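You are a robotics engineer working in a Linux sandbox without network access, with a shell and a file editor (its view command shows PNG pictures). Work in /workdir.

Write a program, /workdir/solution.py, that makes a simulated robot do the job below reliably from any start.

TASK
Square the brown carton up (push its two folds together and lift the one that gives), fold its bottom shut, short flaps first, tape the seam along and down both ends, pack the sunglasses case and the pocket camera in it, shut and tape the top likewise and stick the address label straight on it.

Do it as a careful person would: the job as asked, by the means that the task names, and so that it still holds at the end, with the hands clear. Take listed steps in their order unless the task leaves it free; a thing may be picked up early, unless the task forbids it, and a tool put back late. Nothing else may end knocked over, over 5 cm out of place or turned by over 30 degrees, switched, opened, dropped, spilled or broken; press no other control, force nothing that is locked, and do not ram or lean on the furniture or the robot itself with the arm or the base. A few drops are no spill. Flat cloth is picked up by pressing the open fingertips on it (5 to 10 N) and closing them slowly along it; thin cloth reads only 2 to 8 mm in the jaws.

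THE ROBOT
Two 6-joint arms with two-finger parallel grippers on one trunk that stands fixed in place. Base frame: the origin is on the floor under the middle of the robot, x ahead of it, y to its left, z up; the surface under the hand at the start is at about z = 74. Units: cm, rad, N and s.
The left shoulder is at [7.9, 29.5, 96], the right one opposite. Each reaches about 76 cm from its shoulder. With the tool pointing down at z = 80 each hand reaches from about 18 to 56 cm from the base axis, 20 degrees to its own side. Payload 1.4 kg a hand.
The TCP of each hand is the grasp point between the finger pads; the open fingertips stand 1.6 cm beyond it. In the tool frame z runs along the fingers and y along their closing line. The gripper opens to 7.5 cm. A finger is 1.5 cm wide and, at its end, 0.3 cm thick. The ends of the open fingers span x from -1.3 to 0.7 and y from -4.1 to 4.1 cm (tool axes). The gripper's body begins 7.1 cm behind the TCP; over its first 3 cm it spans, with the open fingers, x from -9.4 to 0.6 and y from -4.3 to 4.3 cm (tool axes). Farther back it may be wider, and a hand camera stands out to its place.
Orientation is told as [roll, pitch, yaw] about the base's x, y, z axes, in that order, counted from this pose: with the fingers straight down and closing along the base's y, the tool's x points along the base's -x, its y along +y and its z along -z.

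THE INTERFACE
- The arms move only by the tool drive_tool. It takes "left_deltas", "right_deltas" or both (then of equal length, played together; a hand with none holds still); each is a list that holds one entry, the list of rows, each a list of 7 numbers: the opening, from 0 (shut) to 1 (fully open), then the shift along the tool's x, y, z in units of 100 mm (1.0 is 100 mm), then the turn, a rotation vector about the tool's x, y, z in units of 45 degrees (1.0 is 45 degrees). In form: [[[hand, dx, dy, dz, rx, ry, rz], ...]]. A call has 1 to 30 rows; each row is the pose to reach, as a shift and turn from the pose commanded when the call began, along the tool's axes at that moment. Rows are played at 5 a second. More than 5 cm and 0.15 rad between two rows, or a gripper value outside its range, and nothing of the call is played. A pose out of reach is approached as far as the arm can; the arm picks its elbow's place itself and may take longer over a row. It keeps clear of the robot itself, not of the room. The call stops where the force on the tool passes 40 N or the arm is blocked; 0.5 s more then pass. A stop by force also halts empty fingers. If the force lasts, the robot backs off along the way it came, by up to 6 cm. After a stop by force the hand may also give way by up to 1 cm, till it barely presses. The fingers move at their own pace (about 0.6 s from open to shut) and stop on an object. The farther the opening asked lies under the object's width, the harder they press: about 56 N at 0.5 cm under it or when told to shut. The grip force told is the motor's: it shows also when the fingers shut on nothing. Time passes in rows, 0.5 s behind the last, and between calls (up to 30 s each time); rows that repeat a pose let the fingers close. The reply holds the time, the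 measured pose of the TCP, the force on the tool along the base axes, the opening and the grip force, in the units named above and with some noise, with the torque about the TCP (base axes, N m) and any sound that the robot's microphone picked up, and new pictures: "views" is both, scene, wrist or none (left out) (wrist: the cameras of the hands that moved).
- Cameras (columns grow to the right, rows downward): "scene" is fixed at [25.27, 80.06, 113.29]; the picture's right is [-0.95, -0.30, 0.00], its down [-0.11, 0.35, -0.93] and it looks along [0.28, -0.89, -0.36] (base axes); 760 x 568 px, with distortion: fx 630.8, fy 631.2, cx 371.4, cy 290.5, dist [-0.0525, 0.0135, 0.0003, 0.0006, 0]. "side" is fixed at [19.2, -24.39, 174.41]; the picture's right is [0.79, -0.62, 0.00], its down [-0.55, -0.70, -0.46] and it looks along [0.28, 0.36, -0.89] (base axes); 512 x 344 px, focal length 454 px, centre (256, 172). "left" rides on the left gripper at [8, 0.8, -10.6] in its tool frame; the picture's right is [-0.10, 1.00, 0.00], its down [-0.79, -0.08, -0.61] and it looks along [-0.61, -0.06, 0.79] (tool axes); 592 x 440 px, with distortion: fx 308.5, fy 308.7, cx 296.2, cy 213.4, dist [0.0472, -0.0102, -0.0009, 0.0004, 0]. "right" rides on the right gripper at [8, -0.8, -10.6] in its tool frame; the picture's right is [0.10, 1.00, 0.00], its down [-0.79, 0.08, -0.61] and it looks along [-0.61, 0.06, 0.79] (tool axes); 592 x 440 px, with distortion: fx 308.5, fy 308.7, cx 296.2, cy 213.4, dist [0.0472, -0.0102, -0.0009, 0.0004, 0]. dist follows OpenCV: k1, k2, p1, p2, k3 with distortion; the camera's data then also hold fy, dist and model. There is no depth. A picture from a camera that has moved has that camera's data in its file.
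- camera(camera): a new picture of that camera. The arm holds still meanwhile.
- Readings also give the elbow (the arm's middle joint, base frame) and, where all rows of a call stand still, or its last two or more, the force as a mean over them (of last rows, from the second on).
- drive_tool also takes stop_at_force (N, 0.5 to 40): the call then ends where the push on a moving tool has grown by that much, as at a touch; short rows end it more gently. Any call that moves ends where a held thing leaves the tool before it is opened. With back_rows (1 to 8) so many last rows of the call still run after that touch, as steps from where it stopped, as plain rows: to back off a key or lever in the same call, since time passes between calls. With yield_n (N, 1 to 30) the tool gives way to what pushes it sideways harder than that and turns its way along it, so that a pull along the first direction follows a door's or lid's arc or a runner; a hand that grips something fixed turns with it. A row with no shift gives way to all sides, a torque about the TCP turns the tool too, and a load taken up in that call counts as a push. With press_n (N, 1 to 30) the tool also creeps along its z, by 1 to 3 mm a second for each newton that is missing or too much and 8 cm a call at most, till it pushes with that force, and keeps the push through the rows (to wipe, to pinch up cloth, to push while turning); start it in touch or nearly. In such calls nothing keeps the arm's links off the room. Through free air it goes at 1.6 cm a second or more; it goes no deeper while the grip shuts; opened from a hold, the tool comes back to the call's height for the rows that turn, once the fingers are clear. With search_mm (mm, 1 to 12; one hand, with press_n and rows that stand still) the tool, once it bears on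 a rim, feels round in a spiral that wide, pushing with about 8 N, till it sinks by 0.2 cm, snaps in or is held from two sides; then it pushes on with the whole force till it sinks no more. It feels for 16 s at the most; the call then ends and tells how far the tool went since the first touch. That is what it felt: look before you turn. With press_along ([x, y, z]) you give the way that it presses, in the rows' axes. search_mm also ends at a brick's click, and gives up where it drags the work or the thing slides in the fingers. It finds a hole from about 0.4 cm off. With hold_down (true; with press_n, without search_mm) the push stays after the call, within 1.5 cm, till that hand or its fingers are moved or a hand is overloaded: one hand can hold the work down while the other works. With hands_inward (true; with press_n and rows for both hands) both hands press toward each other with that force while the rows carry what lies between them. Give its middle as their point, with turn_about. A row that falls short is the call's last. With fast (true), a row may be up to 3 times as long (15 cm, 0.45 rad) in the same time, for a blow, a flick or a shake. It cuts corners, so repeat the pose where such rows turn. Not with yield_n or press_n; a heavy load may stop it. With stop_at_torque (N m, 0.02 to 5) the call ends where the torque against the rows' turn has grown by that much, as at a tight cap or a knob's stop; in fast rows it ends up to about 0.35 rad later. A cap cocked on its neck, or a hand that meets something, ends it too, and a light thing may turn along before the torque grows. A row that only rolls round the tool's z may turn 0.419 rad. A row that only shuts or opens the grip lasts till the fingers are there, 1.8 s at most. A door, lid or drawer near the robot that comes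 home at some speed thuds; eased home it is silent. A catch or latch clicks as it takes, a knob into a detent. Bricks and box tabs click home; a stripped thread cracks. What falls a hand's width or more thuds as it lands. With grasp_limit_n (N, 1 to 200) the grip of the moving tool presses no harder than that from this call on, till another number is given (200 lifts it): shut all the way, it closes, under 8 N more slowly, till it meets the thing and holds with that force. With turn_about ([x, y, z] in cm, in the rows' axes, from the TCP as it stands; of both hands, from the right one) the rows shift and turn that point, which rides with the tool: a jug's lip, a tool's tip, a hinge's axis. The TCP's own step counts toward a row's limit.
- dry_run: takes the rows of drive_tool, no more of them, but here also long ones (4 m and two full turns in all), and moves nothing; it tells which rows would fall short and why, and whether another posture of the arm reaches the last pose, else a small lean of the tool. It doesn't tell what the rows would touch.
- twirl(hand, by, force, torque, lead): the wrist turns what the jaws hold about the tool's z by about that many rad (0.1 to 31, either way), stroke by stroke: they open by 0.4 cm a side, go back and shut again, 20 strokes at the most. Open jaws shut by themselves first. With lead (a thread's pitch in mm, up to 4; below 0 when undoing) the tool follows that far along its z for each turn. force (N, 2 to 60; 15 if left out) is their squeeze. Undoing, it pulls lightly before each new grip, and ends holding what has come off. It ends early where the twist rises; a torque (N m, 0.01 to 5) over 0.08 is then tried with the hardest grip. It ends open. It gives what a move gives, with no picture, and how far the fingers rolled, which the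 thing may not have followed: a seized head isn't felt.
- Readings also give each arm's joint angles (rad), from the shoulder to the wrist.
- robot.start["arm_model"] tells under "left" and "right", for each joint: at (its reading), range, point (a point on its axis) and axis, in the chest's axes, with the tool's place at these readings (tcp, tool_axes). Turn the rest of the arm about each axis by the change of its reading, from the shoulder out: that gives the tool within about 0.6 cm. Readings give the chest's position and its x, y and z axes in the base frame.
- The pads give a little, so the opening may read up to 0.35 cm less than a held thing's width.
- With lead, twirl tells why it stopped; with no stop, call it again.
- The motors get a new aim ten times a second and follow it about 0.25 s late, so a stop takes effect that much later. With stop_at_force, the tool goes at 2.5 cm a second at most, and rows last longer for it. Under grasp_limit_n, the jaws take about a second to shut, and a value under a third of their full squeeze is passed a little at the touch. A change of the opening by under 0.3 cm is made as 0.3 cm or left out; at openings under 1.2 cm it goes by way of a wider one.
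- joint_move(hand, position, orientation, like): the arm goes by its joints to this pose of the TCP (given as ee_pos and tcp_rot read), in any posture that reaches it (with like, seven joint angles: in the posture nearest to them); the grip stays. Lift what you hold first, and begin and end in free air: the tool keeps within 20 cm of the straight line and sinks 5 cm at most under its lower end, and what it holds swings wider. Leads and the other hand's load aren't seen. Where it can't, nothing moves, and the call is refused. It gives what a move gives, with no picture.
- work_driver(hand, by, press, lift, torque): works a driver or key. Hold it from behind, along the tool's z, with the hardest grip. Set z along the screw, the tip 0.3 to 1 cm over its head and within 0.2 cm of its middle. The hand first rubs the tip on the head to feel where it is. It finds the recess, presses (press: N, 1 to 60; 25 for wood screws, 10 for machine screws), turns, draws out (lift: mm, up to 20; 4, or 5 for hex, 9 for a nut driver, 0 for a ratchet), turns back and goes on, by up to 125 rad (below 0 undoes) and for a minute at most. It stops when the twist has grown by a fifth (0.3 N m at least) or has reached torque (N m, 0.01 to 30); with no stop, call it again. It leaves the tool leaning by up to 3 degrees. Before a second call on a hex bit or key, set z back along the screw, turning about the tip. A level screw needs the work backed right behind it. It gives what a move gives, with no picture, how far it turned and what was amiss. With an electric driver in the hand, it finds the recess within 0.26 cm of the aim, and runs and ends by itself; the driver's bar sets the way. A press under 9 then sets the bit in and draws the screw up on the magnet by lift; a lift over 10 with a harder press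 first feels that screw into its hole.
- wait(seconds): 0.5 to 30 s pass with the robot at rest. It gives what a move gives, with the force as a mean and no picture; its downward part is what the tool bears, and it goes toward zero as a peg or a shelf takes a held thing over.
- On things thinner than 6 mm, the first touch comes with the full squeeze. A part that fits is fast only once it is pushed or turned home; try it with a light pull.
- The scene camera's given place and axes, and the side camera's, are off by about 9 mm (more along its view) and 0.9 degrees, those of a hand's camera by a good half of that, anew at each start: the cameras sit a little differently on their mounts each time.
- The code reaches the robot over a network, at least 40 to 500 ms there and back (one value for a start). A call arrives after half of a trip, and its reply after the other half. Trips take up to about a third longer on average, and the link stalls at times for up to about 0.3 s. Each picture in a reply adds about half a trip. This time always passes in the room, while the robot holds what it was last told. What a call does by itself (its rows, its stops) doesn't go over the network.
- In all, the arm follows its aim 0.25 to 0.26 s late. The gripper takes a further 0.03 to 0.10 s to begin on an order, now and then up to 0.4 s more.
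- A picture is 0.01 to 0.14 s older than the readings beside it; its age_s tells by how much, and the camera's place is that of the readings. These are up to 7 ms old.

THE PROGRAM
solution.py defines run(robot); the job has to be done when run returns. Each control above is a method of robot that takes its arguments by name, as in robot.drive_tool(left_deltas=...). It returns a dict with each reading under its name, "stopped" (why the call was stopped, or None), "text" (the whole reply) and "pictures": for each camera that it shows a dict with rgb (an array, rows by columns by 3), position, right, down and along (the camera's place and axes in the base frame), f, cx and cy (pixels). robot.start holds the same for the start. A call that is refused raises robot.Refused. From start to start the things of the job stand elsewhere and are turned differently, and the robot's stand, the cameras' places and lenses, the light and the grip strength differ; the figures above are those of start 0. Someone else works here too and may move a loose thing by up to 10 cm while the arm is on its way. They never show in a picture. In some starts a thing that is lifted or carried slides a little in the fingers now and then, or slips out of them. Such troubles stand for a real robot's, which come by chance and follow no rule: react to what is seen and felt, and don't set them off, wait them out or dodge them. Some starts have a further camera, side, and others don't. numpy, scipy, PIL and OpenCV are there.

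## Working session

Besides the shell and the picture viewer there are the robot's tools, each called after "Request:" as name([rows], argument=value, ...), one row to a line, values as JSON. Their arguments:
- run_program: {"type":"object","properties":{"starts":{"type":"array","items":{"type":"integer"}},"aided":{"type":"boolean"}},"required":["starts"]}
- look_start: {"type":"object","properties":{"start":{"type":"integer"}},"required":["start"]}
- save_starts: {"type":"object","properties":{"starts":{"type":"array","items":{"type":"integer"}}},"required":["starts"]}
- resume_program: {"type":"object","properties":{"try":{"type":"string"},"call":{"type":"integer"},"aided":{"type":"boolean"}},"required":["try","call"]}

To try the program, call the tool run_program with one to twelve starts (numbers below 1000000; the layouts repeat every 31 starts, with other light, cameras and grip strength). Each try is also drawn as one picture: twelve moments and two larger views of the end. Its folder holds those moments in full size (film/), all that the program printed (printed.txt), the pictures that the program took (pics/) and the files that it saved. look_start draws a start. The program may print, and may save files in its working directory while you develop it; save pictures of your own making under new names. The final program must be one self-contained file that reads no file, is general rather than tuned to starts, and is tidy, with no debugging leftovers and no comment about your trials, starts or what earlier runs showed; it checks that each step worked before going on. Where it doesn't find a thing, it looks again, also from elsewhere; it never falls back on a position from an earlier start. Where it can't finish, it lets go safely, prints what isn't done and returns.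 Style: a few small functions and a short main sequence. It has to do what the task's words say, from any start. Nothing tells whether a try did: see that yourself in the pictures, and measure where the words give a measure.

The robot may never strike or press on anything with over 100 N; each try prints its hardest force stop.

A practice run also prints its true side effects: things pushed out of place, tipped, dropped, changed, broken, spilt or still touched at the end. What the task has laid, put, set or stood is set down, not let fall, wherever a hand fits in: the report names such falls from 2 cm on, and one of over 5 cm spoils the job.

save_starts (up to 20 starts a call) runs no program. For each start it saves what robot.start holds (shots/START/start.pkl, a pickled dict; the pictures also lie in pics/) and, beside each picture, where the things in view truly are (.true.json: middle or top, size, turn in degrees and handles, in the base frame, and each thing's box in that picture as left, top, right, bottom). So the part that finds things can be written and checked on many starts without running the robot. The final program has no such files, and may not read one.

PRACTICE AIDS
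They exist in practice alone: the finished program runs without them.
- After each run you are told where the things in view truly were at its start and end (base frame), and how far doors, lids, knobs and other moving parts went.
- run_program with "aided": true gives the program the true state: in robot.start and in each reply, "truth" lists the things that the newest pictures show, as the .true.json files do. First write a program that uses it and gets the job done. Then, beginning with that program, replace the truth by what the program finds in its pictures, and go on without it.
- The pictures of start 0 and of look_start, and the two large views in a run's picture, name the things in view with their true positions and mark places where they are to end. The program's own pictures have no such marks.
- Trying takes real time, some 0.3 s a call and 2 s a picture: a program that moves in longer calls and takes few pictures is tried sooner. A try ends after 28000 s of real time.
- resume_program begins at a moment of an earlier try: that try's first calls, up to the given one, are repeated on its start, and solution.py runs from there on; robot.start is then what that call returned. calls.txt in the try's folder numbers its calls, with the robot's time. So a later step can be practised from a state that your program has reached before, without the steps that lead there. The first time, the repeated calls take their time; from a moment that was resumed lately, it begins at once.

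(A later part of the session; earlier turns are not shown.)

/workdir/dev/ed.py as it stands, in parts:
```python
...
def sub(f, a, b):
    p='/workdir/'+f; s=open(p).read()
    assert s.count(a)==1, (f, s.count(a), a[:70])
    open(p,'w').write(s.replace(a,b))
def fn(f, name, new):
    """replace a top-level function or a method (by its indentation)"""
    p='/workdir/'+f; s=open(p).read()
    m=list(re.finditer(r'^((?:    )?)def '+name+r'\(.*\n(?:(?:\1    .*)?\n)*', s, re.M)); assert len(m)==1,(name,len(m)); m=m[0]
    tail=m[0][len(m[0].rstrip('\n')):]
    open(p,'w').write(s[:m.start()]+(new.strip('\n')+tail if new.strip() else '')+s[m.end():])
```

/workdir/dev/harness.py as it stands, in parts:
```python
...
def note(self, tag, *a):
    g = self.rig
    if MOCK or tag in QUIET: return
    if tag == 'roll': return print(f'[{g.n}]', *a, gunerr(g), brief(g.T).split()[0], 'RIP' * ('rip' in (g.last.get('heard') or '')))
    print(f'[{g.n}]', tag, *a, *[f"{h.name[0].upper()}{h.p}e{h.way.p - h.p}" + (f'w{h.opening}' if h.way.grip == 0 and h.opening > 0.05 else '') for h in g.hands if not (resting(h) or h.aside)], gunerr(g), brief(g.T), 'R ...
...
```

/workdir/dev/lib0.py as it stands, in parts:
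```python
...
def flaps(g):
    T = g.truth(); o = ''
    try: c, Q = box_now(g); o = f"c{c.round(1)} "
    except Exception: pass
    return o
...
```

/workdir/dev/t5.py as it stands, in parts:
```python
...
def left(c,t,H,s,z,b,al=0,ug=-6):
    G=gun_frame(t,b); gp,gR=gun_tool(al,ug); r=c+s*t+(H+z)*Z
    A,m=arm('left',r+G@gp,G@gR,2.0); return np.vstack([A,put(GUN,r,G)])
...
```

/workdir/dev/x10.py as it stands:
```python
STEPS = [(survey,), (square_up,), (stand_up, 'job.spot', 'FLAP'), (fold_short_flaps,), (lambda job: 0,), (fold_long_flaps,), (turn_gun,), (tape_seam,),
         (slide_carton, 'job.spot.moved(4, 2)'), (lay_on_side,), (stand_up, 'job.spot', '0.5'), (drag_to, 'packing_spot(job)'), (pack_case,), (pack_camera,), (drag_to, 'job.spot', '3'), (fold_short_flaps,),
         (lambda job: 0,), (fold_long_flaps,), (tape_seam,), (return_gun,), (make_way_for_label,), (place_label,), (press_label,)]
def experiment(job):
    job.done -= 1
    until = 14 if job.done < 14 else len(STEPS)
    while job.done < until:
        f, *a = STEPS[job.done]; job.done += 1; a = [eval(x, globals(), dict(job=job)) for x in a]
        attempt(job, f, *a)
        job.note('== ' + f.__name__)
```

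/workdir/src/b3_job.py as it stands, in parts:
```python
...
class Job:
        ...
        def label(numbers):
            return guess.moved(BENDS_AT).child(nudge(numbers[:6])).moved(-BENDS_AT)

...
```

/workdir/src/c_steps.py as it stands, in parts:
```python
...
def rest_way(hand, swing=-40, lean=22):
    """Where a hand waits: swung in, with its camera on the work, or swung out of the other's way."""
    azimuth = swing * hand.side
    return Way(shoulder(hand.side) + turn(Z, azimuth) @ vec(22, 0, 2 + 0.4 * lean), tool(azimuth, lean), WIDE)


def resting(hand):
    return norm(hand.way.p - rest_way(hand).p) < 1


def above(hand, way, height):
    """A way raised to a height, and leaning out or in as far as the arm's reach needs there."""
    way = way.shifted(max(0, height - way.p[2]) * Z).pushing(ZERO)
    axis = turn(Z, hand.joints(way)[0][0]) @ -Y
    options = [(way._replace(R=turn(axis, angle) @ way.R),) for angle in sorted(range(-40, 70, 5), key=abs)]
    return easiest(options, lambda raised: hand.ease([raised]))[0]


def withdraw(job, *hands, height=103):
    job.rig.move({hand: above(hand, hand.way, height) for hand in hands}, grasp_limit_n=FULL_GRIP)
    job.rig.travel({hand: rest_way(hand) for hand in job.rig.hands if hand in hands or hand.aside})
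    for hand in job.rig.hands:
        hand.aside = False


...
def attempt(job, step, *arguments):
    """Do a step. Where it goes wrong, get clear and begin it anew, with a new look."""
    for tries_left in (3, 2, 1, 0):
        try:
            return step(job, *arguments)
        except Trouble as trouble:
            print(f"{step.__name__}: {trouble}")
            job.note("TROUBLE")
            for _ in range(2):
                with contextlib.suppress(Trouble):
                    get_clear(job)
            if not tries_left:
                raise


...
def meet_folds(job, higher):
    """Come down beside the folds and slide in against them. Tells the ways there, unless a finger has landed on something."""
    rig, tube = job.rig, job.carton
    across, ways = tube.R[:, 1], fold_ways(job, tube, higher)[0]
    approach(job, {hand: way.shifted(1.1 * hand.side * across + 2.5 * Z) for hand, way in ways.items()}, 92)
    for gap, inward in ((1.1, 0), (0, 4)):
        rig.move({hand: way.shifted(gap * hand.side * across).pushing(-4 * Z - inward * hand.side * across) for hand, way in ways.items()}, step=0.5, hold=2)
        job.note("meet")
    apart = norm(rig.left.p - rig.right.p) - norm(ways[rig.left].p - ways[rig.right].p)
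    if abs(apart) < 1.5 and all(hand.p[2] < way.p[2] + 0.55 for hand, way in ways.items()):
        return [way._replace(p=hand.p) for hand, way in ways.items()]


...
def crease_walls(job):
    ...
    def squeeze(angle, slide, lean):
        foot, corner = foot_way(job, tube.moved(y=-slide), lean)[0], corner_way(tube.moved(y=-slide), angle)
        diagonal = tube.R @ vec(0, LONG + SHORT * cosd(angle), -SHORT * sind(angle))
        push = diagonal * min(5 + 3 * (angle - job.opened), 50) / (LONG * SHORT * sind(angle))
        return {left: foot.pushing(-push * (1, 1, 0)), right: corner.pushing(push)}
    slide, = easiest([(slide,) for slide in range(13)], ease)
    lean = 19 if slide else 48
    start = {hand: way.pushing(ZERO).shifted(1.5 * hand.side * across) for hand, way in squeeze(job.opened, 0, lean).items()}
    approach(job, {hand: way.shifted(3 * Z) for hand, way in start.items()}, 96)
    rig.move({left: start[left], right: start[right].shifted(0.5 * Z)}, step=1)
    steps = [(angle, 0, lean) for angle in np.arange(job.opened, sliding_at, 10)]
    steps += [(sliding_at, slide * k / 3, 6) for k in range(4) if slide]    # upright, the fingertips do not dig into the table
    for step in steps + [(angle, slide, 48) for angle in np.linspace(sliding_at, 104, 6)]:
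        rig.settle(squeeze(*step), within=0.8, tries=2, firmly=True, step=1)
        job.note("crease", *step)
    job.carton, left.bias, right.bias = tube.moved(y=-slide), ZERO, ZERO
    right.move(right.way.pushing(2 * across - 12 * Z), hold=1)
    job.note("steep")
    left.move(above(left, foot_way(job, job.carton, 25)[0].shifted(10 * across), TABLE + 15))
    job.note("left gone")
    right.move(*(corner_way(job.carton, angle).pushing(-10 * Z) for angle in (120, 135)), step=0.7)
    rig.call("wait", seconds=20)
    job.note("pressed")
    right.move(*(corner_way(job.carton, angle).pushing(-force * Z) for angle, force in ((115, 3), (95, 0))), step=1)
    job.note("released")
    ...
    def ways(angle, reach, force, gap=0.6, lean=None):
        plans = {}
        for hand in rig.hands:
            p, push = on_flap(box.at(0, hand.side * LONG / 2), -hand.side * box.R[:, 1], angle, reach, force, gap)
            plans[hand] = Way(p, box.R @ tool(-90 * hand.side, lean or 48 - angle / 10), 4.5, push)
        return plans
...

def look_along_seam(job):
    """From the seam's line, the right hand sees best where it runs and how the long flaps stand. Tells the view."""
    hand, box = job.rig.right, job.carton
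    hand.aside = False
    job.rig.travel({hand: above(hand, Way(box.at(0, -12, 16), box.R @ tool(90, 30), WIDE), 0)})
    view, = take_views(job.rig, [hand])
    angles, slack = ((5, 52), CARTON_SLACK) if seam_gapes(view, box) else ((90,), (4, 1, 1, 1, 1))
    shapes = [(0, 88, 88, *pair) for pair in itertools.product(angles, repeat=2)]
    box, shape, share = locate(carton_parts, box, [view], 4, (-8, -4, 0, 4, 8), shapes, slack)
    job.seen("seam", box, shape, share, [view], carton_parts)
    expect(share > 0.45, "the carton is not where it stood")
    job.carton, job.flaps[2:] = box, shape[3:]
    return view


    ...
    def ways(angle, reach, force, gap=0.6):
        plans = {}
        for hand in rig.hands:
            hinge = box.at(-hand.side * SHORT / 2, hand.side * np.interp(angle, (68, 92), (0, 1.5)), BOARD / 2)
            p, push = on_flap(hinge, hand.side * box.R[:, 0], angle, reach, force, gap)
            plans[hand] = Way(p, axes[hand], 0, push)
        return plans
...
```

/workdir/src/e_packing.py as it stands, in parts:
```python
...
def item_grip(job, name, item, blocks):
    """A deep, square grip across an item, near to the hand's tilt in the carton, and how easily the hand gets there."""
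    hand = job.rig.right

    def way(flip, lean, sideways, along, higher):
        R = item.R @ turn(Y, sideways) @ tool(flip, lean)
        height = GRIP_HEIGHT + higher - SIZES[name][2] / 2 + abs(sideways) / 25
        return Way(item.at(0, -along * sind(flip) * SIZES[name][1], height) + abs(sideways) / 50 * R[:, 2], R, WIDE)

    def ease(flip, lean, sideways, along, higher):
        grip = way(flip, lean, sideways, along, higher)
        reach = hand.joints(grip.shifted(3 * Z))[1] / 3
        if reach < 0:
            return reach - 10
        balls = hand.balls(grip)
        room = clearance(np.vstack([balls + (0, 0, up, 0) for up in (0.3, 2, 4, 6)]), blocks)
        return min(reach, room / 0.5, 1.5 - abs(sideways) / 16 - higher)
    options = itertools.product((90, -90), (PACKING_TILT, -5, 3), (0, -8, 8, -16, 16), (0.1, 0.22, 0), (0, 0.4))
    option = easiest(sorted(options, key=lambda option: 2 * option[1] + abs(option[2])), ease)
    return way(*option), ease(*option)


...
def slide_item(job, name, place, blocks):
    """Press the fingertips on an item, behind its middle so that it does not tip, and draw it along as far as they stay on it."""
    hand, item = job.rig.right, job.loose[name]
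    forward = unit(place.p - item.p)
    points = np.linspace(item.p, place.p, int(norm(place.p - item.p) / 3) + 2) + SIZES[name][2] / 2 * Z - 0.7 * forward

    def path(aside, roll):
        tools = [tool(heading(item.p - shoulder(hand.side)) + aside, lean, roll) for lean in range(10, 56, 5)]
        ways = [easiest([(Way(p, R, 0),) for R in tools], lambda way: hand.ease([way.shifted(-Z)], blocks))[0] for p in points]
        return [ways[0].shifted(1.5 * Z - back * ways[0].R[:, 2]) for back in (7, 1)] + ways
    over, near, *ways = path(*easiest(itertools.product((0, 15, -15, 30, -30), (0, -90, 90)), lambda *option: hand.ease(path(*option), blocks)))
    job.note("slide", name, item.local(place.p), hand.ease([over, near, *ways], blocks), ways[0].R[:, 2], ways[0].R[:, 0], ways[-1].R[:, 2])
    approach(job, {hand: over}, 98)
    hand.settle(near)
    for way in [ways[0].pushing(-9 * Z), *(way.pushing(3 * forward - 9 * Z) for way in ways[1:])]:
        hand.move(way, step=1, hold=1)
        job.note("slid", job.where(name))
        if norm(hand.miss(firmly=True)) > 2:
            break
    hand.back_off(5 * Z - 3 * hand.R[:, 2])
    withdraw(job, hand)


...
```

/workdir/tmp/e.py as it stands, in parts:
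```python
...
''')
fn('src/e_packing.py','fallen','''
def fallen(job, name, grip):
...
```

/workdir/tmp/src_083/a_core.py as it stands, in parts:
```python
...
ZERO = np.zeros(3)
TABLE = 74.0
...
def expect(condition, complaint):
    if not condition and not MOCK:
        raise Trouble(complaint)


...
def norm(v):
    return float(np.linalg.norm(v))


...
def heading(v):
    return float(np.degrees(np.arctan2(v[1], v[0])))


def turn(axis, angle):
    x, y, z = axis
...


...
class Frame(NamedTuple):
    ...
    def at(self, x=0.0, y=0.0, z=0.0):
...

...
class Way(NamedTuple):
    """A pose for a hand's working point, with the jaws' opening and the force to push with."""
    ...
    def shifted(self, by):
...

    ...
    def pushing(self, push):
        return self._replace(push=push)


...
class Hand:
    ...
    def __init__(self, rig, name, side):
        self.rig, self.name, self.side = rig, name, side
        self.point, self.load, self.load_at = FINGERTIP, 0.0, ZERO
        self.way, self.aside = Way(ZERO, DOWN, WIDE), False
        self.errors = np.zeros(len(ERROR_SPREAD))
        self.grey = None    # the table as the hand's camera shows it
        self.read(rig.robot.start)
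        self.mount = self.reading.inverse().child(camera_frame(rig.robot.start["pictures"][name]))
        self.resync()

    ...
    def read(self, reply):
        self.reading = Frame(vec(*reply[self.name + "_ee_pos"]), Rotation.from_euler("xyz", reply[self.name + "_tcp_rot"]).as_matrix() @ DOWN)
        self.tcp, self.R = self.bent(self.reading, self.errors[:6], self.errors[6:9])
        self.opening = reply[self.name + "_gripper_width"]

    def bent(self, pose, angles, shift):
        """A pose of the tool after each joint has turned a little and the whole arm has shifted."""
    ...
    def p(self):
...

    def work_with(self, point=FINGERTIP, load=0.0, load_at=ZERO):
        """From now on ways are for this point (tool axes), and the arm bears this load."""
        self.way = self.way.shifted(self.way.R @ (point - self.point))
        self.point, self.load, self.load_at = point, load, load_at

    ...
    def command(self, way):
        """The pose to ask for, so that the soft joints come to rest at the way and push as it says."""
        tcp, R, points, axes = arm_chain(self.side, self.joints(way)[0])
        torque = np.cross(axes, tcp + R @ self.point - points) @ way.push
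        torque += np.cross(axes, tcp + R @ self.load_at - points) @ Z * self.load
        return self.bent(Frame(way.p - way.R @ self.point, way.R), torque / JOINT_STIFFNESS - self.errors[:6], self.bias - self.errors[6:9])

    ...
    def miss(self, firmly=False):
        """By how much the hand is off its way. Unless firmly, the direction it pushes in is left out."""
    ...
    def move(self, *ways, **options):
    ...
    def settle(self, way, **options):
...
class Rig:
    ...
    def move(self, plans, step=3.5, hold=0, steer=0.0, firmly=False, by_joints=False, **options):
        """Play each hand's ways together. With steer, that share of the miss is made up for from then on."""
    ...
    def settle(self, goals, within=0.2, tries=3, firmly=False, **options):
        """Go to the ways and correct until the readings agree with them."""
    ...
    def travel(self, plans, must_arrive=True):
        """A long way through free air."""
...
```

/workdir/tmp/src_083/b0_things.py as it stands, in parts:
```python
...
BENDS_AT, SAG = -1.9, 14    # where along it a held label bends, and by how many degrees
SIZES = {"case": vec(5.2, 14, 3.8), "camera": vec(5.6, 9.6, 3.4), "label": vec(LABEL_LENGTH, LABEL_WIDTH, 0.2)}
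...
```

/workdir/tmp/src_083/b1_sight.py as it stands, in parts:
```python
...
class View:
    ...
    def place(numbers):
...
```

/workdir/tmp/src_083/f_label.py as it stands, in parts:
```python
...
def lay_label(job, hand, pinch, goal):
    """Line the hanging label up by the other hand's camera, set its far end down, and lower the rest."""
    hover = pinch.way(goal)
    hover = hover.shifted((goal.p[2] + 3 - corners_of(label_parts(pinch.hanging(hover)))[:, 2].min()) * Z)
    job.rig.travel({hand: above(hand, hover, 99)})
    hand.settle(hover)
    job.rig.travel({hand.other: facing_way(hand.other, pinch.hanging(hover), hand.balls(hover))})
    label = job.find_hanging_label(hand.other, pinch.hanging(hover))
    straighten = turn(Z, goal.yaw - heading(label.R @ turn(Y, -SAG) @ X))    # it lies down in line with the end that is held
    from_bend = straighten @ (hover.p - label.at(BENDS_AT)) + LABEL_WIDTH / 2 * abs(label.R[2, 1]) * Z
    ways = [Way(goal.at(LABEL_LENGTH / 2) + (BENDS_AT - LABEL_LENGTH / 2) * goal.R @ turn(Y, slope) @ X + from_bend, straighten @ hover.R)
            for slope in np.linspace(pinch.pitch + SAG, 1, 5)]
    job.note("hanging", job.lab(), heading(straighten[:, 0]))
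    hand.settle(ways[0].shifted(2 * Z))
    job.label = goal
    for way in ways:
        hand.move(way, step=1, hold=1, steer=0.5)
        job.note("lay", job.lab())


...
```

```bash
cd /workdir && cat src/b0_things.py | cut -c1-200; for s in 115 116 117 118 124 129 133; do echo "# $s"; grep -E "\] (plan|hanging|lay|pressed \[|let go \[|dabbed|lifted|pinched \[)" runs/086_start$s/out.txt | sed -E 's/^\[[0-9]+\] //; s/ [LR]\[.*C\[.*\]y/ C/; s/\[[-0-9., ]*\] y/y/; s/t[0-9]+ .*=.*//; s/\[([0-9.]+), [0-9.]+\]/\1/' | tr '\n' '|'; echo; done; grep -n "def hanging_parts" -B12 -A8 src/b2_models.py
```

```text
# ---------------------------------------------------------------- the things

LONG, SHORT, HIGH, FLAP, BOARD = 20.0, 14.0, 10.1, 7.0, 0.35    # the carton
CARTON = vec(SHORT / 2 + BOARD, LONG / 2 + BOARD, HIGH / 2 + BOARD)
CARTON_SLACK = (4, 6, 6, 6, 6)    # degrees that its walls and flaps may stand otherwise than expected
TRAY_TOP, TRAY, GUN_BOARD = TABLE + 1.2, vec(16.5, 8.5, 0.6), vec(16.5, 7.5, 0.6)
LABEL_LENGTH, LABEL_WIDTH = 11.4, 7.6
BENDS_AT, SAG = -1.9, 14    # where along it a held label bends, and by how many degrees
SIZES = {"case": vec(5.2, 14, 3.8), "camera": vec(5.6, 9.6, 3.4), "label": vec(LABEL_LENGTH, LABEL_WIDTH, 0.2)}
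ROLL, ROLLER, HANDLE = vec(4.1, 1.0, 0), vec(14.2, -5.1, 0), vec(-6, -1.7, -0.8)    # on the tape gun
ROLLER_RADIUS, GUN_HEIGHT, GUN_WEIGHT = 1.15, TRAY_TOP + 2.9, 4.9
TAPING_YAW = -42.0
# 115
plan left 52.5 90 15 16 1.35 25 0 -2 C[43.4,-0.7,79.2]y-127|pinched y114.0 |lifted y124.0 |hanging y150.0 |lay y150.0 |lay y148.0 |lay y147.0 |lay y146.0 |lay y146.0 |pressed y146.0 |let go y146.0 |dabbed y146.0 |
# 116
plan left 67.5 90 15 0 1.02 25 0 -2 C[45.1,9.4,79.2]y-129|pinched y104.0 |lifted y108.0 |hanging y147.0 |lay y149.0 |lay y147.0 |lay y146.0 |lay y145.0 |lay y144.0 |pressed y144.0 |let go y145.0 |dabbed y145.0 |
# 117
plan left 67.5 90 25 16 1.35 35 0 -2 C[44.9,-0.5,79.2]y-128|pinched y109.0 |lifted y124.0 |hanging y145.0 |lay y151.0 |lay y147.0 |lay y145.0 |lay y144.0 |lay y144.0 |pressed y144.0 |let go y145.0 |dabbed y145.0 |
# 118
plan left 90 90 25 16 0.62 25 20 2 C[44.7,-1.4,79.2]y-131|pinched y91.0 |lifted y103.0 |hanging y153.0 |lay y153.0 |lay y151.0 |lay y149.0 |lay y147.0 |lay y145.0 |pressed y142.0 |let go y146.0 |dabbed y146.0 |
# 124
plan left 105 90 25 16 0.4 15 20 2 C[45.7,14.8,79.2]y-134|pinched y96.0 |plan left 97.5 90 15 16 1 25 20 2 C[45.7,14.8,79.2]y-134|pinched y105.0 |lifted y110.0 |hanging y151.0 |lay y152.0 |lay y150.0 |lay y148.0 |lay y146.0 |lay y144.0 |pressed y140.0 |let go y141.0 |dabbed y141.0 |
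# 129
plan left 82.5 90 25 16 0.8 25 10 2 C[43.6,5.3,79.2]y-129|pinched y106.0 |lifted y118.0 |hanging y151.0 |lay y154.0 |lay y151.0 |lay y150.0 |lay y148.0 |lay y148.0 |pressed y148.0 |let go y147.0 |dabbed y147.0 |
# 133
plan right -97.5 -90 15 16 1.25 25 10 -2 C[47.6,-0.6,79.2]y-93|pinched y80.0 |lifted y76.0 |hanging y-5.0 |lay y-10.0 |lay y-10.0 |lay y-8.0 |lay y-6.0 |lay y-5.0 |pressed y-2.0 |let go y-2.0 |dabbed y-2.0 |
56-
57-
58-def camera_parts(camera):
59-    """The pocket camera's body, lens ring and flash."""
60-    return [block("dark", camera, (-2.7, 2.7), (-4.7, 4.7), (-1.7, 0.7)), disc("white", camera.moved(0, -1.3), 2.0, (1.6,)),
61-            block("white", camera, (0.6, 1.6), (2.05, 3.75), (0.8,))]
62-
63-
64-def label_parts(label, start=-LABEL_LENGTH / 2):
65-    return [block("white", label, (start, LABEL_LENGTH / 2), (-LABEL_WIDTH / 2, LABEL_WIDTH / 2), (0,))]
66-
67-
68:def hanging_parts(label, sag):
69-    """A label whose free end hangs down from the end that is held."""
70-    held = Frame(label.at(BENDS_AT), label.R @ turn(Y, -sag))
71-    return label_parts(label, BENDS_AT) + [block("white", held, (-LABEL_LENGTH / 2 - BENDS_AT, 0), (-LABEL_WIDTH / 2, LABEL_WIDTH / 2), (0,))]
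72-
73-
74-def feeder_parts(label):
75-    return label_parts(label) + [block("dark", label, (-2.9, 8.4), (-5.9, 5.9), (-7.5, -0.2))]
76-
```

```bash
cd /workdir && cat dev/ed.py && python3 - <<'E'
import sys; sys.path.insert(0,'dev')
from ed import *
sub('a_core','''        self.grey = None ''','''        self.felt = ZERO    # how much higher the fingers are than the camera tells, as felt on the table
        self.grey = None ''')
sub('a_core','self.tcp, self.R = self.bent(self.reading, self.errors[:6], self.errors[6:9])','self.tcp, self.R = self.bent(self.reading, self.errors[:6], self.errors[6:9] + self.felt)')
sub('a_core','self.bias - self.errors[6:9])','self.bias - self.errors[6:9] - self.felt)')
sub('a_core','''    def work_with(self''','''    def touches_at(self, height):
        """Take note that the hand, which rests on something, is truly at this height."""
        higher = (height - self.p[2]) * Z
        self.felt, self.tcp, self.way = self.felt + higher, self.tcp + higher, self.way.shifted(higher)

    def work_with(self''')
sub('c_steps','''        return [way._replace(p=hand.p) for hand, way in ways.items()]''','''        for hand, way in ways.items():
            hand.touches_at(way.p[2])
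        return [way._replace(p=hand.p) for hand, way in ways.items()]''')
sub('c_steps','''        return {left: foot.pushing(-push * (1, 1, 0)), right: corner.pushing(push)}''','''        return {left: foot.shifted(-0.15 * (angle < 40) * Z).pushing(-push * (1, 1, 0)), right: corner.pushing(push)}''')
sub('c_steps','''        job.note("crease", *step)
''','''        job.note("crease", *step)
        expect(left.p[2] < TABLE + 1.4 and norm(right.miss(firmly=True)) < 4, "the fingers slid off the carton's edges")
''')
fn('c_steps','approach','''def reach_over(job, plans):
    """Travel to ways over the work, a resting hand making room."""
    for hand in job.rig.hands:
        hand.aside = hand not in plans and (hand.aside or resting(hand))
    job.rig.travel(plans | {hand: rest_way(hand, 15) for hand in job.rig.hands if hand.aside})


def approach(job, goals, height=103):
    """Bring hands over their goals and down to them."""
    reach_over(job, {hand: above(hand, way, height) for hand, way in goals.items()})
    job.rig.move(goals, hold=1, steer=0.8)
''')
sub('c_steps','''    hand.aside = False
    job.rig.travel({hand: above(hand, Way(box.at(0, -12, 16)''','''    reach_over(job, {hand: above(hand, Way(box.at(0, -12, 16)''')
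sub('c_steps','''    look_along_seam(job)
    expect(job.flaps[2:].min() > 36''','''    look_along_seam(job)
    withdraw(job, rig.right)
    expect(job.flaps[2:].min() > 36''')
sub('c_steps','for tries_left in (3, 2, 1, 0):','for tries_left in range(5, -1, -1):')
sub('f_label','''    straighten = turn(Z, goal.yaw - heading(label.R @ turn(Y, -SAG) @ X))    # it lies down in line with the end that is held
''','''    lies_at = heading(label.R @ turn(Y, -SAG) @ X) + max(0, pinch.turned) / 17    # as its held end does, but for a swing about the pinched corner
    straighten = turn(Z, goal.yaw - lies_at)
''')
E
python3 --version; grep -n "python\|sys.version" runs/086_start133/printed.txt | head -2; grep -n " | {" src/*.py | head; dev/r 086_start128 756 830 175 | sed 's/ C\[.*//'; sed -n 1,78p dev/harness.py | grep -n "RESUME" -A6 | head -50
```

```text
import re
def sub(f, a, b):
    p='/workdir/'+f; s=open(p).read()
    assert s.count(a)==1, (f, s.count(a), a[:70])
    open(p,'w').write(s.replace(a,b))
def fn(f, name, new):
    """replace a top-level function or a method (by its indentation)"""
    p='/workdir/'+f; s=open(p).read()
    m=list(re.finditer(r'^((?:    )?)def '+name+r'\(.*\n(?:(?:\1    .*)?\n)*', s, re.M)); assert len(m)==1,(name,len(m)); m=m[0]
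    tail=m[0][len(m[0].rstrip('\n')):]
    open(p,'w').write(s[:m.start()]+(new.strip('\n')+tail if new.strip() else '')+s[m.end():])
Python 3.13.15
[756] seen case [51.8 -12.1] 4 q93 err[0.3 -0.3]-0
[757] slide case [-5. -0. 0.] 0.71 [0.4 0.2 -0.9] [0.4 -0.9 -0. ] [0.2 0.1 -1. ]
[761] slid [52.9, -11.6, 77.1]y-86t0 R[51. -12.5 78.4]e[1.5 0.5 0.6]
[762] slid [51.8, -11.7, 77.1]y-86t0 R[49.6 -12.4 78.3]e[0.4 0.2 0.7]
[763] slid [49.4, -11.8, 77.1]y-86t0 R[47.2 -12.5 78.4]e[0.3 0.1 0.6]
[769] seen case [48.3 -12.1] 4 q98 err[0.3 -0.2]1
[770] grip case 0.74 [0. -0. -0.8] [0.1 -0.2 -1. ]
[773] seen case [48.4 -12.1] 4 q100 err[0.4 -0.3]1
[776] round [49.3, -11.7, 77.1]y-87t0 R[48.5 -12.1 77.7]e[-0.2 -0.1 -0.1]
[777] round [49.3, -11.7, 77.1]y-87t0 R[48.6 -12.2 76.3]e[-0.2 -0. -0.1]
[778] gripped [49.2, -11.7, 77.1]y-86t0 R[48.5 -12.2 76.1]e[-0.1 0.1 0.1]w5.47
[784] over R[35.9 16.3 98.2]e[-0.1 -0.1 -0.1]w5.47
[785] down [36.4, 16.1, 89.6]y125t21 R[35.7 16.2 88.9]e[0.2 0. -0.8]w5.47
[786] down [37.3, 16.8, 88.4]y125t20 R[36.6 16.9 87.5]e[-0.6 -0.5 -4.6]w5.47
pack_case: the case did not go down into the carton
[790] TROUBLE R[48.5 -11.3 76.2]e[-0.1 -0.9 0. ]w5.45
[800] seen carton [37. 15.1] 39 [4. 2. -1. 4. -1.] q82 err[0.3 0.6]0
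[803] seen case [48.5 -10.9] 3 q98 err[0.4 -0.3]0
[804] slide case [-2.5 -0. 0. ] 1 [0.5 0.2 -0.9] [-0.8 -0.4 -0.5] [0.2 0.1 -1. ]
[809] slid [49.5, -10.4, 77.1]y-87t0 R[47.7 -11.5 78.7]e[1.5 0.7 0.3]
[810] slid [48.4, -10.4, 77.5]y-87t10 R[46. -11.3 78.6]e[0.7 0.3 0.4]
[816] seen case [47.4 -10.7] 2 q97 err[0.4 -0.2]0
[817] grip case 1.05 [-0. -1.4 -1. ] [-0. -0.2 -1. ]
[820] seen case [47.4 -10.8] 3 q98 err[0.4 -0.3]1
[824] round [48.3, -10.3, 77.1]y-88t0 R[47.7 -12.1 78. ]e[-0.3 -0.1 -0.6]
[825] round [48.3, -10.3, 77.1]y-88t0 R[47.5 -12.2 76.3]e[-0. 0. -0.2]
[826] gripped [48.3, -10.3, 77.1]y-88t0 R[47.4 -12.3 76. ]e[0. 0.1 0.1]w5.18
5:RESUME = None
6-QUIET = ()
7-def print(*a, **k):
8-    s = ' '.join(' '.join(f'{x:.2f}'.rstrip('0').rstrip('.') if isinstance(x, float) else str(x) for x in a).split()).replace('[ ', '[')
9-    with open('out.txt', 'a') as f: builtins.print(s, file=f)
10-def enc(o):
11-    if isinstance(o, tuple) and hasattr(o, '_fields'): return ('@', type(o).__name__, [enc(x) for x in o])
--
61:        Job.__init__(s, fake if RESUME else robot); s.rig.robot = robot; s.rig.job = s; s.rig.T = {t['name']: t for t in robot.start.get('truth') or []}; s.gauge = ZERO; s.done = 0
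62:        if RESUME:
63:            s.rig.n, st = min(pickle.loads(base64.b64decode(RESUME)), key=lambda r: abs(r[0] - robot.start['clock']))[1]; st = dec(st); s.rig.T = {**st['T'], **s.rig.T}; vars(s).update(st['job'])
64-            for h, d in zip(s.rig.hands, st['hands']): vars(h).update(d)
65-    def seen(s, what, frame, numbers, share, views, model):
66-        try:
67-            t = true_frame(s.rig.T, what)
68-            if what == 'lying carton' and not s.gauge.any(): s.gauge = frame.p - t.p
69-            err = f'err{(frame.p - t.p - s.gauge)[:2]}{wrap(frame.yaw - t.yaw, 180):.0f}'Traceback (most recent call last):
  File "<stdin>", line 3, in <module>
  File "/workdir/dev/ed.py", line 3, in sub
    p='/workdir/'+f; s=open(p).read()
                       ~~~~^^^
FileNotFoundError: [Errno 2] No such file or directory: '/workdir/a_core'
```

```bash
cd /workdir && ls runs/086_start128/pics | tail -80 | tr '\n' ' ' | cut -c1-900; cat dev/sv; dev/sv 0.8 086_start128:684 086_start128:710 086_start128:723 086_start128:667; ls -la tmp/*.png | tail -3
```

```text
689_left.json 689_left.png 690_right.json 690_right.png 703_left.json 703_left.png 704_right.json 704_right.png 716_left.json 716_left.png 717_right.json 717_right.png 720_right.json 720_right.png 725_right.json 725_right.png 738_left.json 738_left.png 739_right.json 739_right.png 742_right.json 742_right.png 755_right.json 755_right.png 769_right.json 769_right.png 782_right.json 782_right.png 786_right.json 786_right.png 799_left.json 799_left.png 800_right.json 800_right.png 804_right.json 804_right.png 816_right.json 816_right.png 829_right.json 829_right.png 833_right.json 833_right.png 860_left.json 860_left.png 861_right.json 861_right.png 864_right.json 864_right.png 877_right.json 877_right.png 881_right.json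 881_right.png 907_left.json 907_left.png 908_right.json 908_right.png 917_left.json 917_left.png 918_right.json 918_right.png 921_right.json 921_right.png 925_right.json 92
#!/usr/bin/env python3
# sv scale run:n run:n ... -> tmp/m.png (views of seen_n.jpg, upper 340 rows)
import sys,glob,cv2,numpy as np
ims=[]
for a in sys.argv[2:]:
    r,n=a.split(':'); im=cv2.imread(sorted(glob.glob(f'/workdir/runs/{r}*'))[-1]+f'/seen_{int(n):03}.jpg'); ims+=[im[:340,k:k+592] for k in range(0,im.shape[1],592)]
c=3 if len(ims)!=4 and len(ims)<10 else 4 if len(ims)>4 else 2; ims+=[ims[0]*0]*(-len(ims)%c); s=float(sys.argv[1])
cv2.imwrite('/workdir/tmp/m.png',cv2.resize(np.vstack([np.hstack(ims[i:i+c]) for i in range(0,len(ims),c)]),None,fx=s,fy=s,interpolation=cv2.INTER_AREA))
-rw-r--r-- 1 agent agent 1577065 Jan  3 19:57 tmp/ends_083.png
-rw-r--r-- 1 agent agent  677204 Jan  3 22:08 tmp/m.png
-rw-r--r-- 1 agent agent  618202 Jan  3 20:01 tmp/unfold_083.png
```

View /workdir/tmp/m.png

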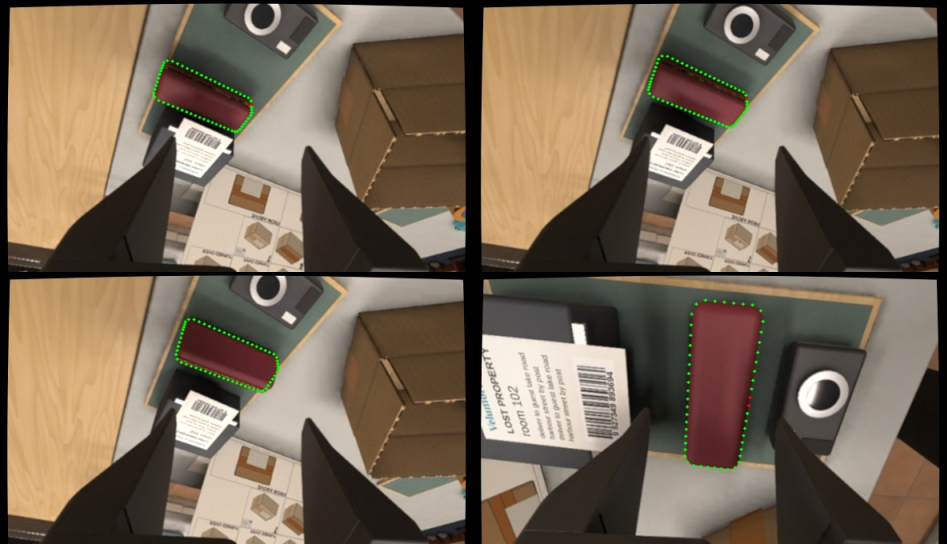

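```bash
cd /workdir && sed -i "s|p='/workdir/'+f; s=open(p).read()|p='/workdir/'+(f if '/' in f else 'src/'+f+'.py'); s=open(p).read()|" dev/ed.py && python3 - <<'E'
import sys; sys.path.insert(0,'dev')
from ed import *
sub('a_core','''        self.grey = None ''','''        self.felt = ZERO    # how much higher the fingers are than the camera tells, as felt on the table
        self.grey = None ''')
sub('a_core','self.tcp, self.R = self.bent(self.reading, self.errors[:6], self.errors[6:9])','self.tcp, self.R = self.bent(self.reading, self.errors[:6], self.errors[6:9] + self.felt)')
sub('a_core','self.bias - self.errors[6:9])','self.bias - self.errors[6:9] - self.felt)')
sub('a_core','''    def work_with(self''','''    def touches_at(self, height):
        """Take note that the hand, which rests on something, is truly at this height."""
        higher = (height - self.p[2]) * Z
        self.felt, self.tcp, self.way = self.felt + higher, self.tcp + higher, self.way.shifted(higher)

    def work_with(self''')
sub('c_steps','''        return [way._replace(p=hand.p) for hand, way in ways.items()]''','''        for hand, way in ways.items():
            hand.touches_at(way.p[2])
        return [way._replace(p=hand.p) for hand, way in ways.items()]''')
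sub('c_steps','''        return {left: foot.pushing(-push * (1, 1, 0)), right: corner.pushing(push)}''','''        return {left: foot.shifted(-0.15 * (angle < 40) * Z).pushing(-push * (1, 1, 0)), right: corner.pushing(push)}''')
sub('c_steps','''        job.note("crease", *step)
''','''        job.note("crease", *step)
        expect(left.p[2] < TABLE + 1.4 and norm(right.miss(firmly=True)) < 4 or MOCK, "the fingers slid off the carton's edges")
''')
fn('c_steps','approach','''def reach_over(job, plans):
    """Travel to ways over the work, a resting hand making room."""
    for hand in job.rig.hands:
        hand.aside = hand not in plans and (hand.aside or resting(hand))
    job.rig.travel({**plans, **{hand: rest_way(hand, 15) for hand in job.rig.hands if hand.aside}})


def approach(job, goals, height=103):
    """Bring hands over their goals and down to them."""
    reach_over(job, {hand: above(hand, way, height) for hand, way in goals.items()})
    job.rig.move(goals, hold=1, steer=0.8)
''')
sub('c_steps','''    hand.aside = False
    job.rig.travel({hand: above(hand, Way(box.at(0, -12, 16)''','''    reach_over(job, {hand: above(hand, Way(box.at(0, -12, 16)''')
sub('c_steps','''    look_along_seam(job)
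    expect(job.flaps[2:].min() > 36''','''    look_along_seam(job)
    withdraw(job, rig.right)
    expect(job.flaps[2:].min() > 36''')
sub('c_steps','for tries_left in (3, 2, 1, 0):','for tries_left in range(5, -1, -1):')
sub('f_label','''    straighten = turn(Z, goal.yaw - heading(label.R @ turn(Y, -SAG) @ X))    # it lies down in line with the end that is held
''','''    lies_at = heading(label.R @ turn(Y, -SAG) @ X) + max(0, pinch.turned) / 17    # as its held end does, but for a swing about the pinched corner
    straighten = turn(Z, goal.yaw - lies_at)
''')
sub('e_packing','(0.1, 0.22, 0), (0, 0.4))','(0.1, 0.22, 0.05), (0, 0.4))')
sub('e_packing','''np.linspace(item.p, place.p, int(norm(place.p - item.p) / 3) + 2) + SIZES[name][2] / 2 * Z - 0.7 * forward''','''np.linspace(item.p - 0.5 * forward, place.p + 0.3 * forward, int(norm(place.p - item.p) / 3) + 2) + (SIZES[name][2] / 2 - 0.3) * Z''')
sub('e_packing','''    hand.settle(near)
    for way in [ways[0].pushing(-9 * Z), *(way''','''    hand.settle(near)
    hand.settle(ways[0].shifted(0.4 * Z), step=1)
    for way in [ways[0].shifted(-0.6 * Z), ways[0].pushing(-9 * Z), *(way''')
E
grep -n "def above" -A8 src/c_steps.py | head -3; dev/r 086_start128 678 686 150; dev/r 086_start133 66 70 100; cat dev/x10.py | tail -8; (time dev/mock 4 9 0 2) 2>&1 | tail -20 | cut -c1-200
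```

```text
14:def above(hand, way, height):
15-    """A way raised to a height, and leaning out or in as far as the arm's reach needs there."""
16-    way = way.shifted(max(0, height - way.p[2]) * Z).pushing(ZERO)
[681] seen carton [36.6 14.3] 36 [4. 7. -3. 4. -1.] q79 err[0.3 0.7]1
[684] seen case [52.8 -13.5] 1 q93 err[0.3 -0.3]-0
[685] slide case [-5. -0. 0.] 0.12 [0.5 0.4 -0.8] [0.6 -0.8 -0. ] [0.1 0.1 -1. ] C[43.3,18.3,79.2]y-55t90 btf=-1 ftf=1 lw=87
[66] seen tray [53.2 -25.8] 173 q71 err[-0.4 0.3]1
[67] == survey C[47.9,15.0,74.2]y-85t0 lw=2
[70] seen lying carton [47.4 15.5] 5 [3.] q86 err[0. 0.]-0
[70] room 0.62 1 [-2. 0. 0.] 0 C[47.9,15.0,74.2]y-85t0 lw=2
         (lambda job: 0,), (fold_long_flaps,), (tape_seam,), (return_gun,), (make_way_for_label,), (place_label,), (press_label,)]
def experiment(job):
    job.done -= 1
    until = 14 if job.done < 14 else len(STEPS)
    while job.done < until:
        f, *a = STEPS[job.done]; job.done += 1; a = [eval(x, globals(), dict(job=job)) for x in a]
        attempt(job, f, *a)
        job.note('== ' + f.__name__)
calls 596 seconds 984.0
grip_gun l.things 4 4:-0.2@1431 0:-0.1@1431 2:-0.1@1431 9:-0.1@1431
release_gun l.things 4 4:-0.2@1444 0:-0.1@1444 2:-0.1@1444 9:-0.1@1444
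grip_item r.things 3 2:-0.1@1735 4:-0.1@1735 9:-0.1@1735
grip_item r.reach 1 0:1.5@1733
pack r.reach 1 0:2.7@1782
stand_up r.deck 1 2:0.4@1198

real	0m32.374s
user	0m56.568s
sys	0m0.224s
```

```bash
cd /workdir && sed -i 's/until = 14 if job.done < 14 else len(STEPS)/until = 3 if job.done < 3 else 14 if job.done < 14 else len(STEPS)/' dev/x10.py && dev/mk x10.py 086_start128 681 086_start133 70
```

```text
Traceback (most recent call last):
  File "/workdir/dev/mk", line 11, in <module>
    L=[(next(r['clock'] for k,r in stream(run,'replies.pkl') if k==int(n)),next(st for st in stream(run,'state.pkl') if st[0]==int(n))) for run,n in zip(sys.argv[2::2],sys.argv[3::2])]
        ~~~~^^^^^^^^^^^^^^^^^^^^^^^^^^^^^^^^^^^^^^^^^^^^^^^^^^^^^^^^^^^^^^
  File "/workdir/dev/mk", line 11, in <genexpr>
    L=[(next(r['clock'] for k,r in stream(run,'replies.pkl') if k==int(n)),next(st for st in stream(run,'state.pkl') if st[0]==int(n))) for run,n in zip(sys.argv[2::2],sys.argv[3::2])]
             ~^^^^^^^^^
KeyError: 'clock'
```

Request:
resume_program(try="086_start133", call=70, aided=true)

```text
start 133: the program crashed; ended at 92 s after 0 calls; force stops 0; side effects: none; picture: runs/087_start133/film.png
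truly, at the start (base frame, cm): sunglasses case middle [58.1, -26.8, 77.1], turned 82.0 degrees; brown carton inside top [43.5, 14.6, 81.3], turned -85.0 degrees; pocket camera middle [66.3, -28.0, 76.9], turned 82.0 degrees; address label middle [46.4, -25.2, 82.7], turned 82.0 degrees; brown carton front bottom flap middle [39.3, 14.3, 74.2], turned to 0.0 degrees (shut 90.0, open 0.0); brown carton back bottom flap middle [40.5, 0.3, 75.1], turned to 0.0 degrees (shut 90.0, open 0.0); brown carton left bottom flap middle [39.4, 17.3, 74.8], turned to 0.0 degrees (shut 90.0, open 0.0); brown carton right bottom flap middle [41.2, -2.6, 74.4], turned to -0.0 degrees (shut 90.0, open 0.0); brown carton left wall middle [47.7, 18.0, 74.8], turned to 2.0 degrees (shut 90.0, open 0.0); brown carton back wall middle [49.1, 1.1, 75.1], turned to 178.0 degrees (shut 90.0, open 0.0); brown carton right wall middle [49.4, -1.9, 74.4], turned to 2.0 degrees (shut 90.0, open 0.0); label feeder middle [43.8, -24.9, 78.9], turned 82.0 degrees; brown carton left top flap middle [55.9, 18.7, 74.8], turned to 0.0 degrees (shut 90.0, open 0.0); brown carton front top flap middle [56.5, 15.8, 74.2], turned to 0.0 degrees (shut 90.0, open 0.0); brown carton back top flap middle [57.7, 1.8, 75.1], turned to 0.0 degrees (shut 90.0, open 0.0); brown carton right top flap middle [57.6, -1.2, 74.4], turned to -0.0 degrees (shut 90.0, open 0.0)
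truly, at the end (base frame, cm): sunglasses case middle [58.1, -26.8, 77.1], turned 82.0 degrees; brown carton inside top [43.5, 14.6, 81.3], turned -85.0 degrees; pocket camera middle [66.3, -28.0, 76.9], turned 82.0 degrees; address label middle [46.4, -25.2, 82.7], turned 82.0 degrees; label feeder middle [43.8, -24.9, 78.9], turned 82.0 degrees; brown carton left bottom flap middle [39.4, 17.3, 74.8], turned to 0.0 degrees (shut 90.0, open 0.0); brown carton front bottom flap middle [39.3, 14.3, 74.2], turned to 0.0 degrees (shut 90.0, open 0.0); brown carton right bottom flap middle [41.2, -2.6, 74.4], turned to -0.0 degrees (shut 90.0, open 0.0); brown carton back bottom flap middle [40.5, 0.3, 75.1], turned to 0.0 degrees (shut 90.0, open 0.0); brown carton left wall middle [47.7, 18.0, 74.8], turned to 2.0 degrees (shut 90.0, open 0.0); blue tape gun middle [45.0, 37.6, 78.1], turned 3.0 degrees
truly, parts that move: brown carton front bottom flap turns from 90 (shut) to 0 (open) degrees: 0 at the start, 0 to 0 on the way, 0 at the end; brown carton back bottom flap turns from 90 (shut) to 0 (open) degrees: 0 at the start, 0 to 0 on the way, 0 at the end; brown carton left bottom flap turns from 90 (shut) to 0 (open) degrees: 0 at the start, 0 to 0 on the way, 0 at the end; brown carton right bottom flap turns from 90 (shut) to 0 (open) degrees: -0 at the start, -0 to -0 on the way, -0 at the end; brown carton left wall turns from 90 (shut) to 0 (open) degrees: 2 at the start, 2 to 2 on the way, 2 at the end; brown carton back wall turns from 90 (shut) to 0 (open) degrees: 178 at the start, 178 to 178 on the way, 178 at the end; brown carton right wall turns from 90 (shut) to 0 (open) degrees: 2 at the start, 2 to 2 on the way, 2 at the end; brown carton left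 top flap turns from 90 (shut) to 0 (open) degrees: 0 at the start, 0 to 0 on the way, 0 at the end
Traceback (most recent call last):
  File "solution.py", line 2158, in run
    job = TrueJob(robot)
  File "solution.py", line 2133, in __init__
    Job.__init__(s, fake if RESUME else robot); s.rig.robot = robot; s.rig.job = s; s.rig.T = {t['name']: t for t in robot.start.get('truth') or []}; s.gauge = ZERO; s.done = 0
    ~~~~~~~~~~~~^^^^^^^^^^^^^^^^^^^^^^^^^^^^^^
  File "solution.py", line 818, in __init__
    self.rig = Rig(robot)
               ~~~^^^^^^^
  File "solution.py", line 340, in __init__
    self.left, self.right = self.hands = Hand(self, "left", 1), Hand(self, "right", -1)
                                         ~~~~^^^^^^^^^^^^^^^^^
  File "solution.py", line 226, in __init__
    self.mount = self.reading.inverse().child(camera_frame(rig.robot.start["pictures"][name]))
                                                           ~~~~~~~~~~~~~~~~~~~~~~~~~~~^^^^^^
KeyError: 'left'
```

```bash
cd /workdir; dev/o 150 087
```

```text
# 087_start133grep: /workdir/runs/087_start133/out.txt: No such file or directory
```

```bash
cd /workdir && sed -n '68p' runs/086_start133/calls.txt; sed -n '679p' runs/086_start128/calls.txt; dev/mk x10.py 086_start128 679 086_start133 68
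```

```text
68 92.1 s wait
679 1226.5 s wait
```

Request:
resume_program(try="086_start133", call=68, aided=true)

```text
start 133: the program ran to its end; ended at 220 s after 67 calls; force stops 0; side effects: none; picture: runs/088_start133/film.png
truly, at the start (base frame, cm): sunglasses case middle [58.1, -26.8, 77.1], turned 82.0 degrees; brown carton inside top [43.5, 14.6, 81.3], turned -85.0 degrees; pocket camera middle [66.3, -28.0, 76.9], turned 82.0 degrees; address label middle [46.4, -25.2, 82.7], turned 82.0 degrees; brown carton front bottom flap middle [39.3, 14.3, 74.2], turned to 0.0 degrees (shut 90.0, open 0.0); brown carton back bottom flap middle [40.5, 0.3, 75.1], turned to 0.0 degrees (shut 90.0, open 0.0); brown carton left bottom flap middle [39.4, 17.3, 74.8], turned to 0.0 degrees (shut 90.0, open 0.0); brown carton right bottom flap middle [41.2, -2.6, 74.4], turned to -0.0 degrees (shut 90.0, open 0.0); brown carton left wall middle [47.7, 18.0, 74.8], turned to 2.0 degrees (shut 90.0, open 0.0); brown carton back wall middle [49.1, 1.1, 75.1], turned to 178.0 degrees (shut 90.0, open 0.0); brown carton right wall middle [49.4, -1.9, 74.4], turned to 2.0 degrees (shut 90.0, open 0.0); label feeder middle [43.8, -24.9, 78.9], turned 82.0 degrees; brown carton left top flap middle [55.9, 18.7, 74.8], turned to 0.0 degrees (shut 90.0, open 0.0); brown carton front top flap middle [56.5, 15.8, 74.2], turned to 0.0 degrees (shut 90.0, open 0.0); brown carton back top flap middle [57.7, 1.8, 75.1], turned to 0.0 degrees (shut 90.0, open 0.0); brown carton right top flap middle [57.6, -1.2, 74.4], turned to -0.0 degrees (shut 90.0, open 0.0)
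truly, at the end (base frame, cm): brown carton middle [29.7, -0.1, 86.1], turned -91.0 degrees; sunglasses case middle [58.1, -26.8, 77.1], turned 82.0 degrees; brown carton inside top [36.9, -0.2, 90.6], turned -91.0 degrees; pocket camera middle [66.3, -28.0, 76.9], turned 82.0 degrees; address label middle [46.4, -25.2, 82.7], turned 82.0 degrees; brown carton right bottom flap middle [36.8, -10.4, 94.4], turned to -0.0 degrees (shut 90.0, open 0.0); brown carton left bottom flap middle [37.0, 10.0, 94.4], turned to 0.0 degrees (shut 90.0, open 0.0); brown carton front bottom flap middle [29.7, -0.1, 94.8], turned to 0.1 degrees (shut 90.0, open 0.0); brown carton left wall middle [37.0, 10.0, 86.1], turned to 89.7 degrees (shut 90.0, open 0.0); brown carton right wall middle [36.8, -10.4, 86.1], turned to 89.7 degrees (shut 90.0, open 0.0); brown carton back bottom flap middle [44.0, -0.3, 94.8], turned to 1.1 degrees (shut 90.0, open 0.0); brown carton left top flap middle [37.0, 9.9, 77.9], turned to 1.3 degrees (shut 90.0, open 0.0); brown carton right top flap middle [36.8, -10.4, 77.9], turned to -0.0 degrees (shut 90.0, open 0.0); brown carton back wall middle [44.1, -0.3, 86.1], turned to 90.3 degrees (shut 90.0, open 0.0); brown carton front top flap middle [29.8, -0.1, 77.5], turned to 1.4 degrees (shut 90.0, open 0.0); label feeder middle [43.8, -24.9, 78.9], turned 82.0 degrees
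truly, parts that move: brown carton front bottom flap turns from 90 (shut) to 0 (open) degrees: 0 at the start, 0 to 0.1 on the way, 0.1 at the end; brown carton back bottom flap turns from 90 (shut) to 0 (open) degrees: 0 at the start, -5.4 to 1.2 on the way, 1.1 at the end; brown carton left bottom flap turns from 90 (shut) to 0 (open) degrees: 0 at the start, 0 to 0 on the way, 0 at the end; brown carton right bottom flap turns from 90 (shut) to 0 (open) degrees: -0 at the start, -0 to -0 on the way, -0 at the end; brown carton left wall turns from 90 (shut) to 0 (open) degrees: 2 at the start, 2 to 135 on the way, 89.7 at the end; brown carton back wall turns from 90 (shut) to 0 (open) degrees: 178 at the start, 45 to 178 on the way, 90.3 at the end; brown carton right wall turns from 90 (shut) to 0 (open) degrees: 2 at the start, 2 to 135 on the way, 89.7 at the end; brown carton left top flap turns from 90 (shut) to 0 (open) degrees: 0 at the start, 0 to 2.6 on the way, 1.3 at the end
```

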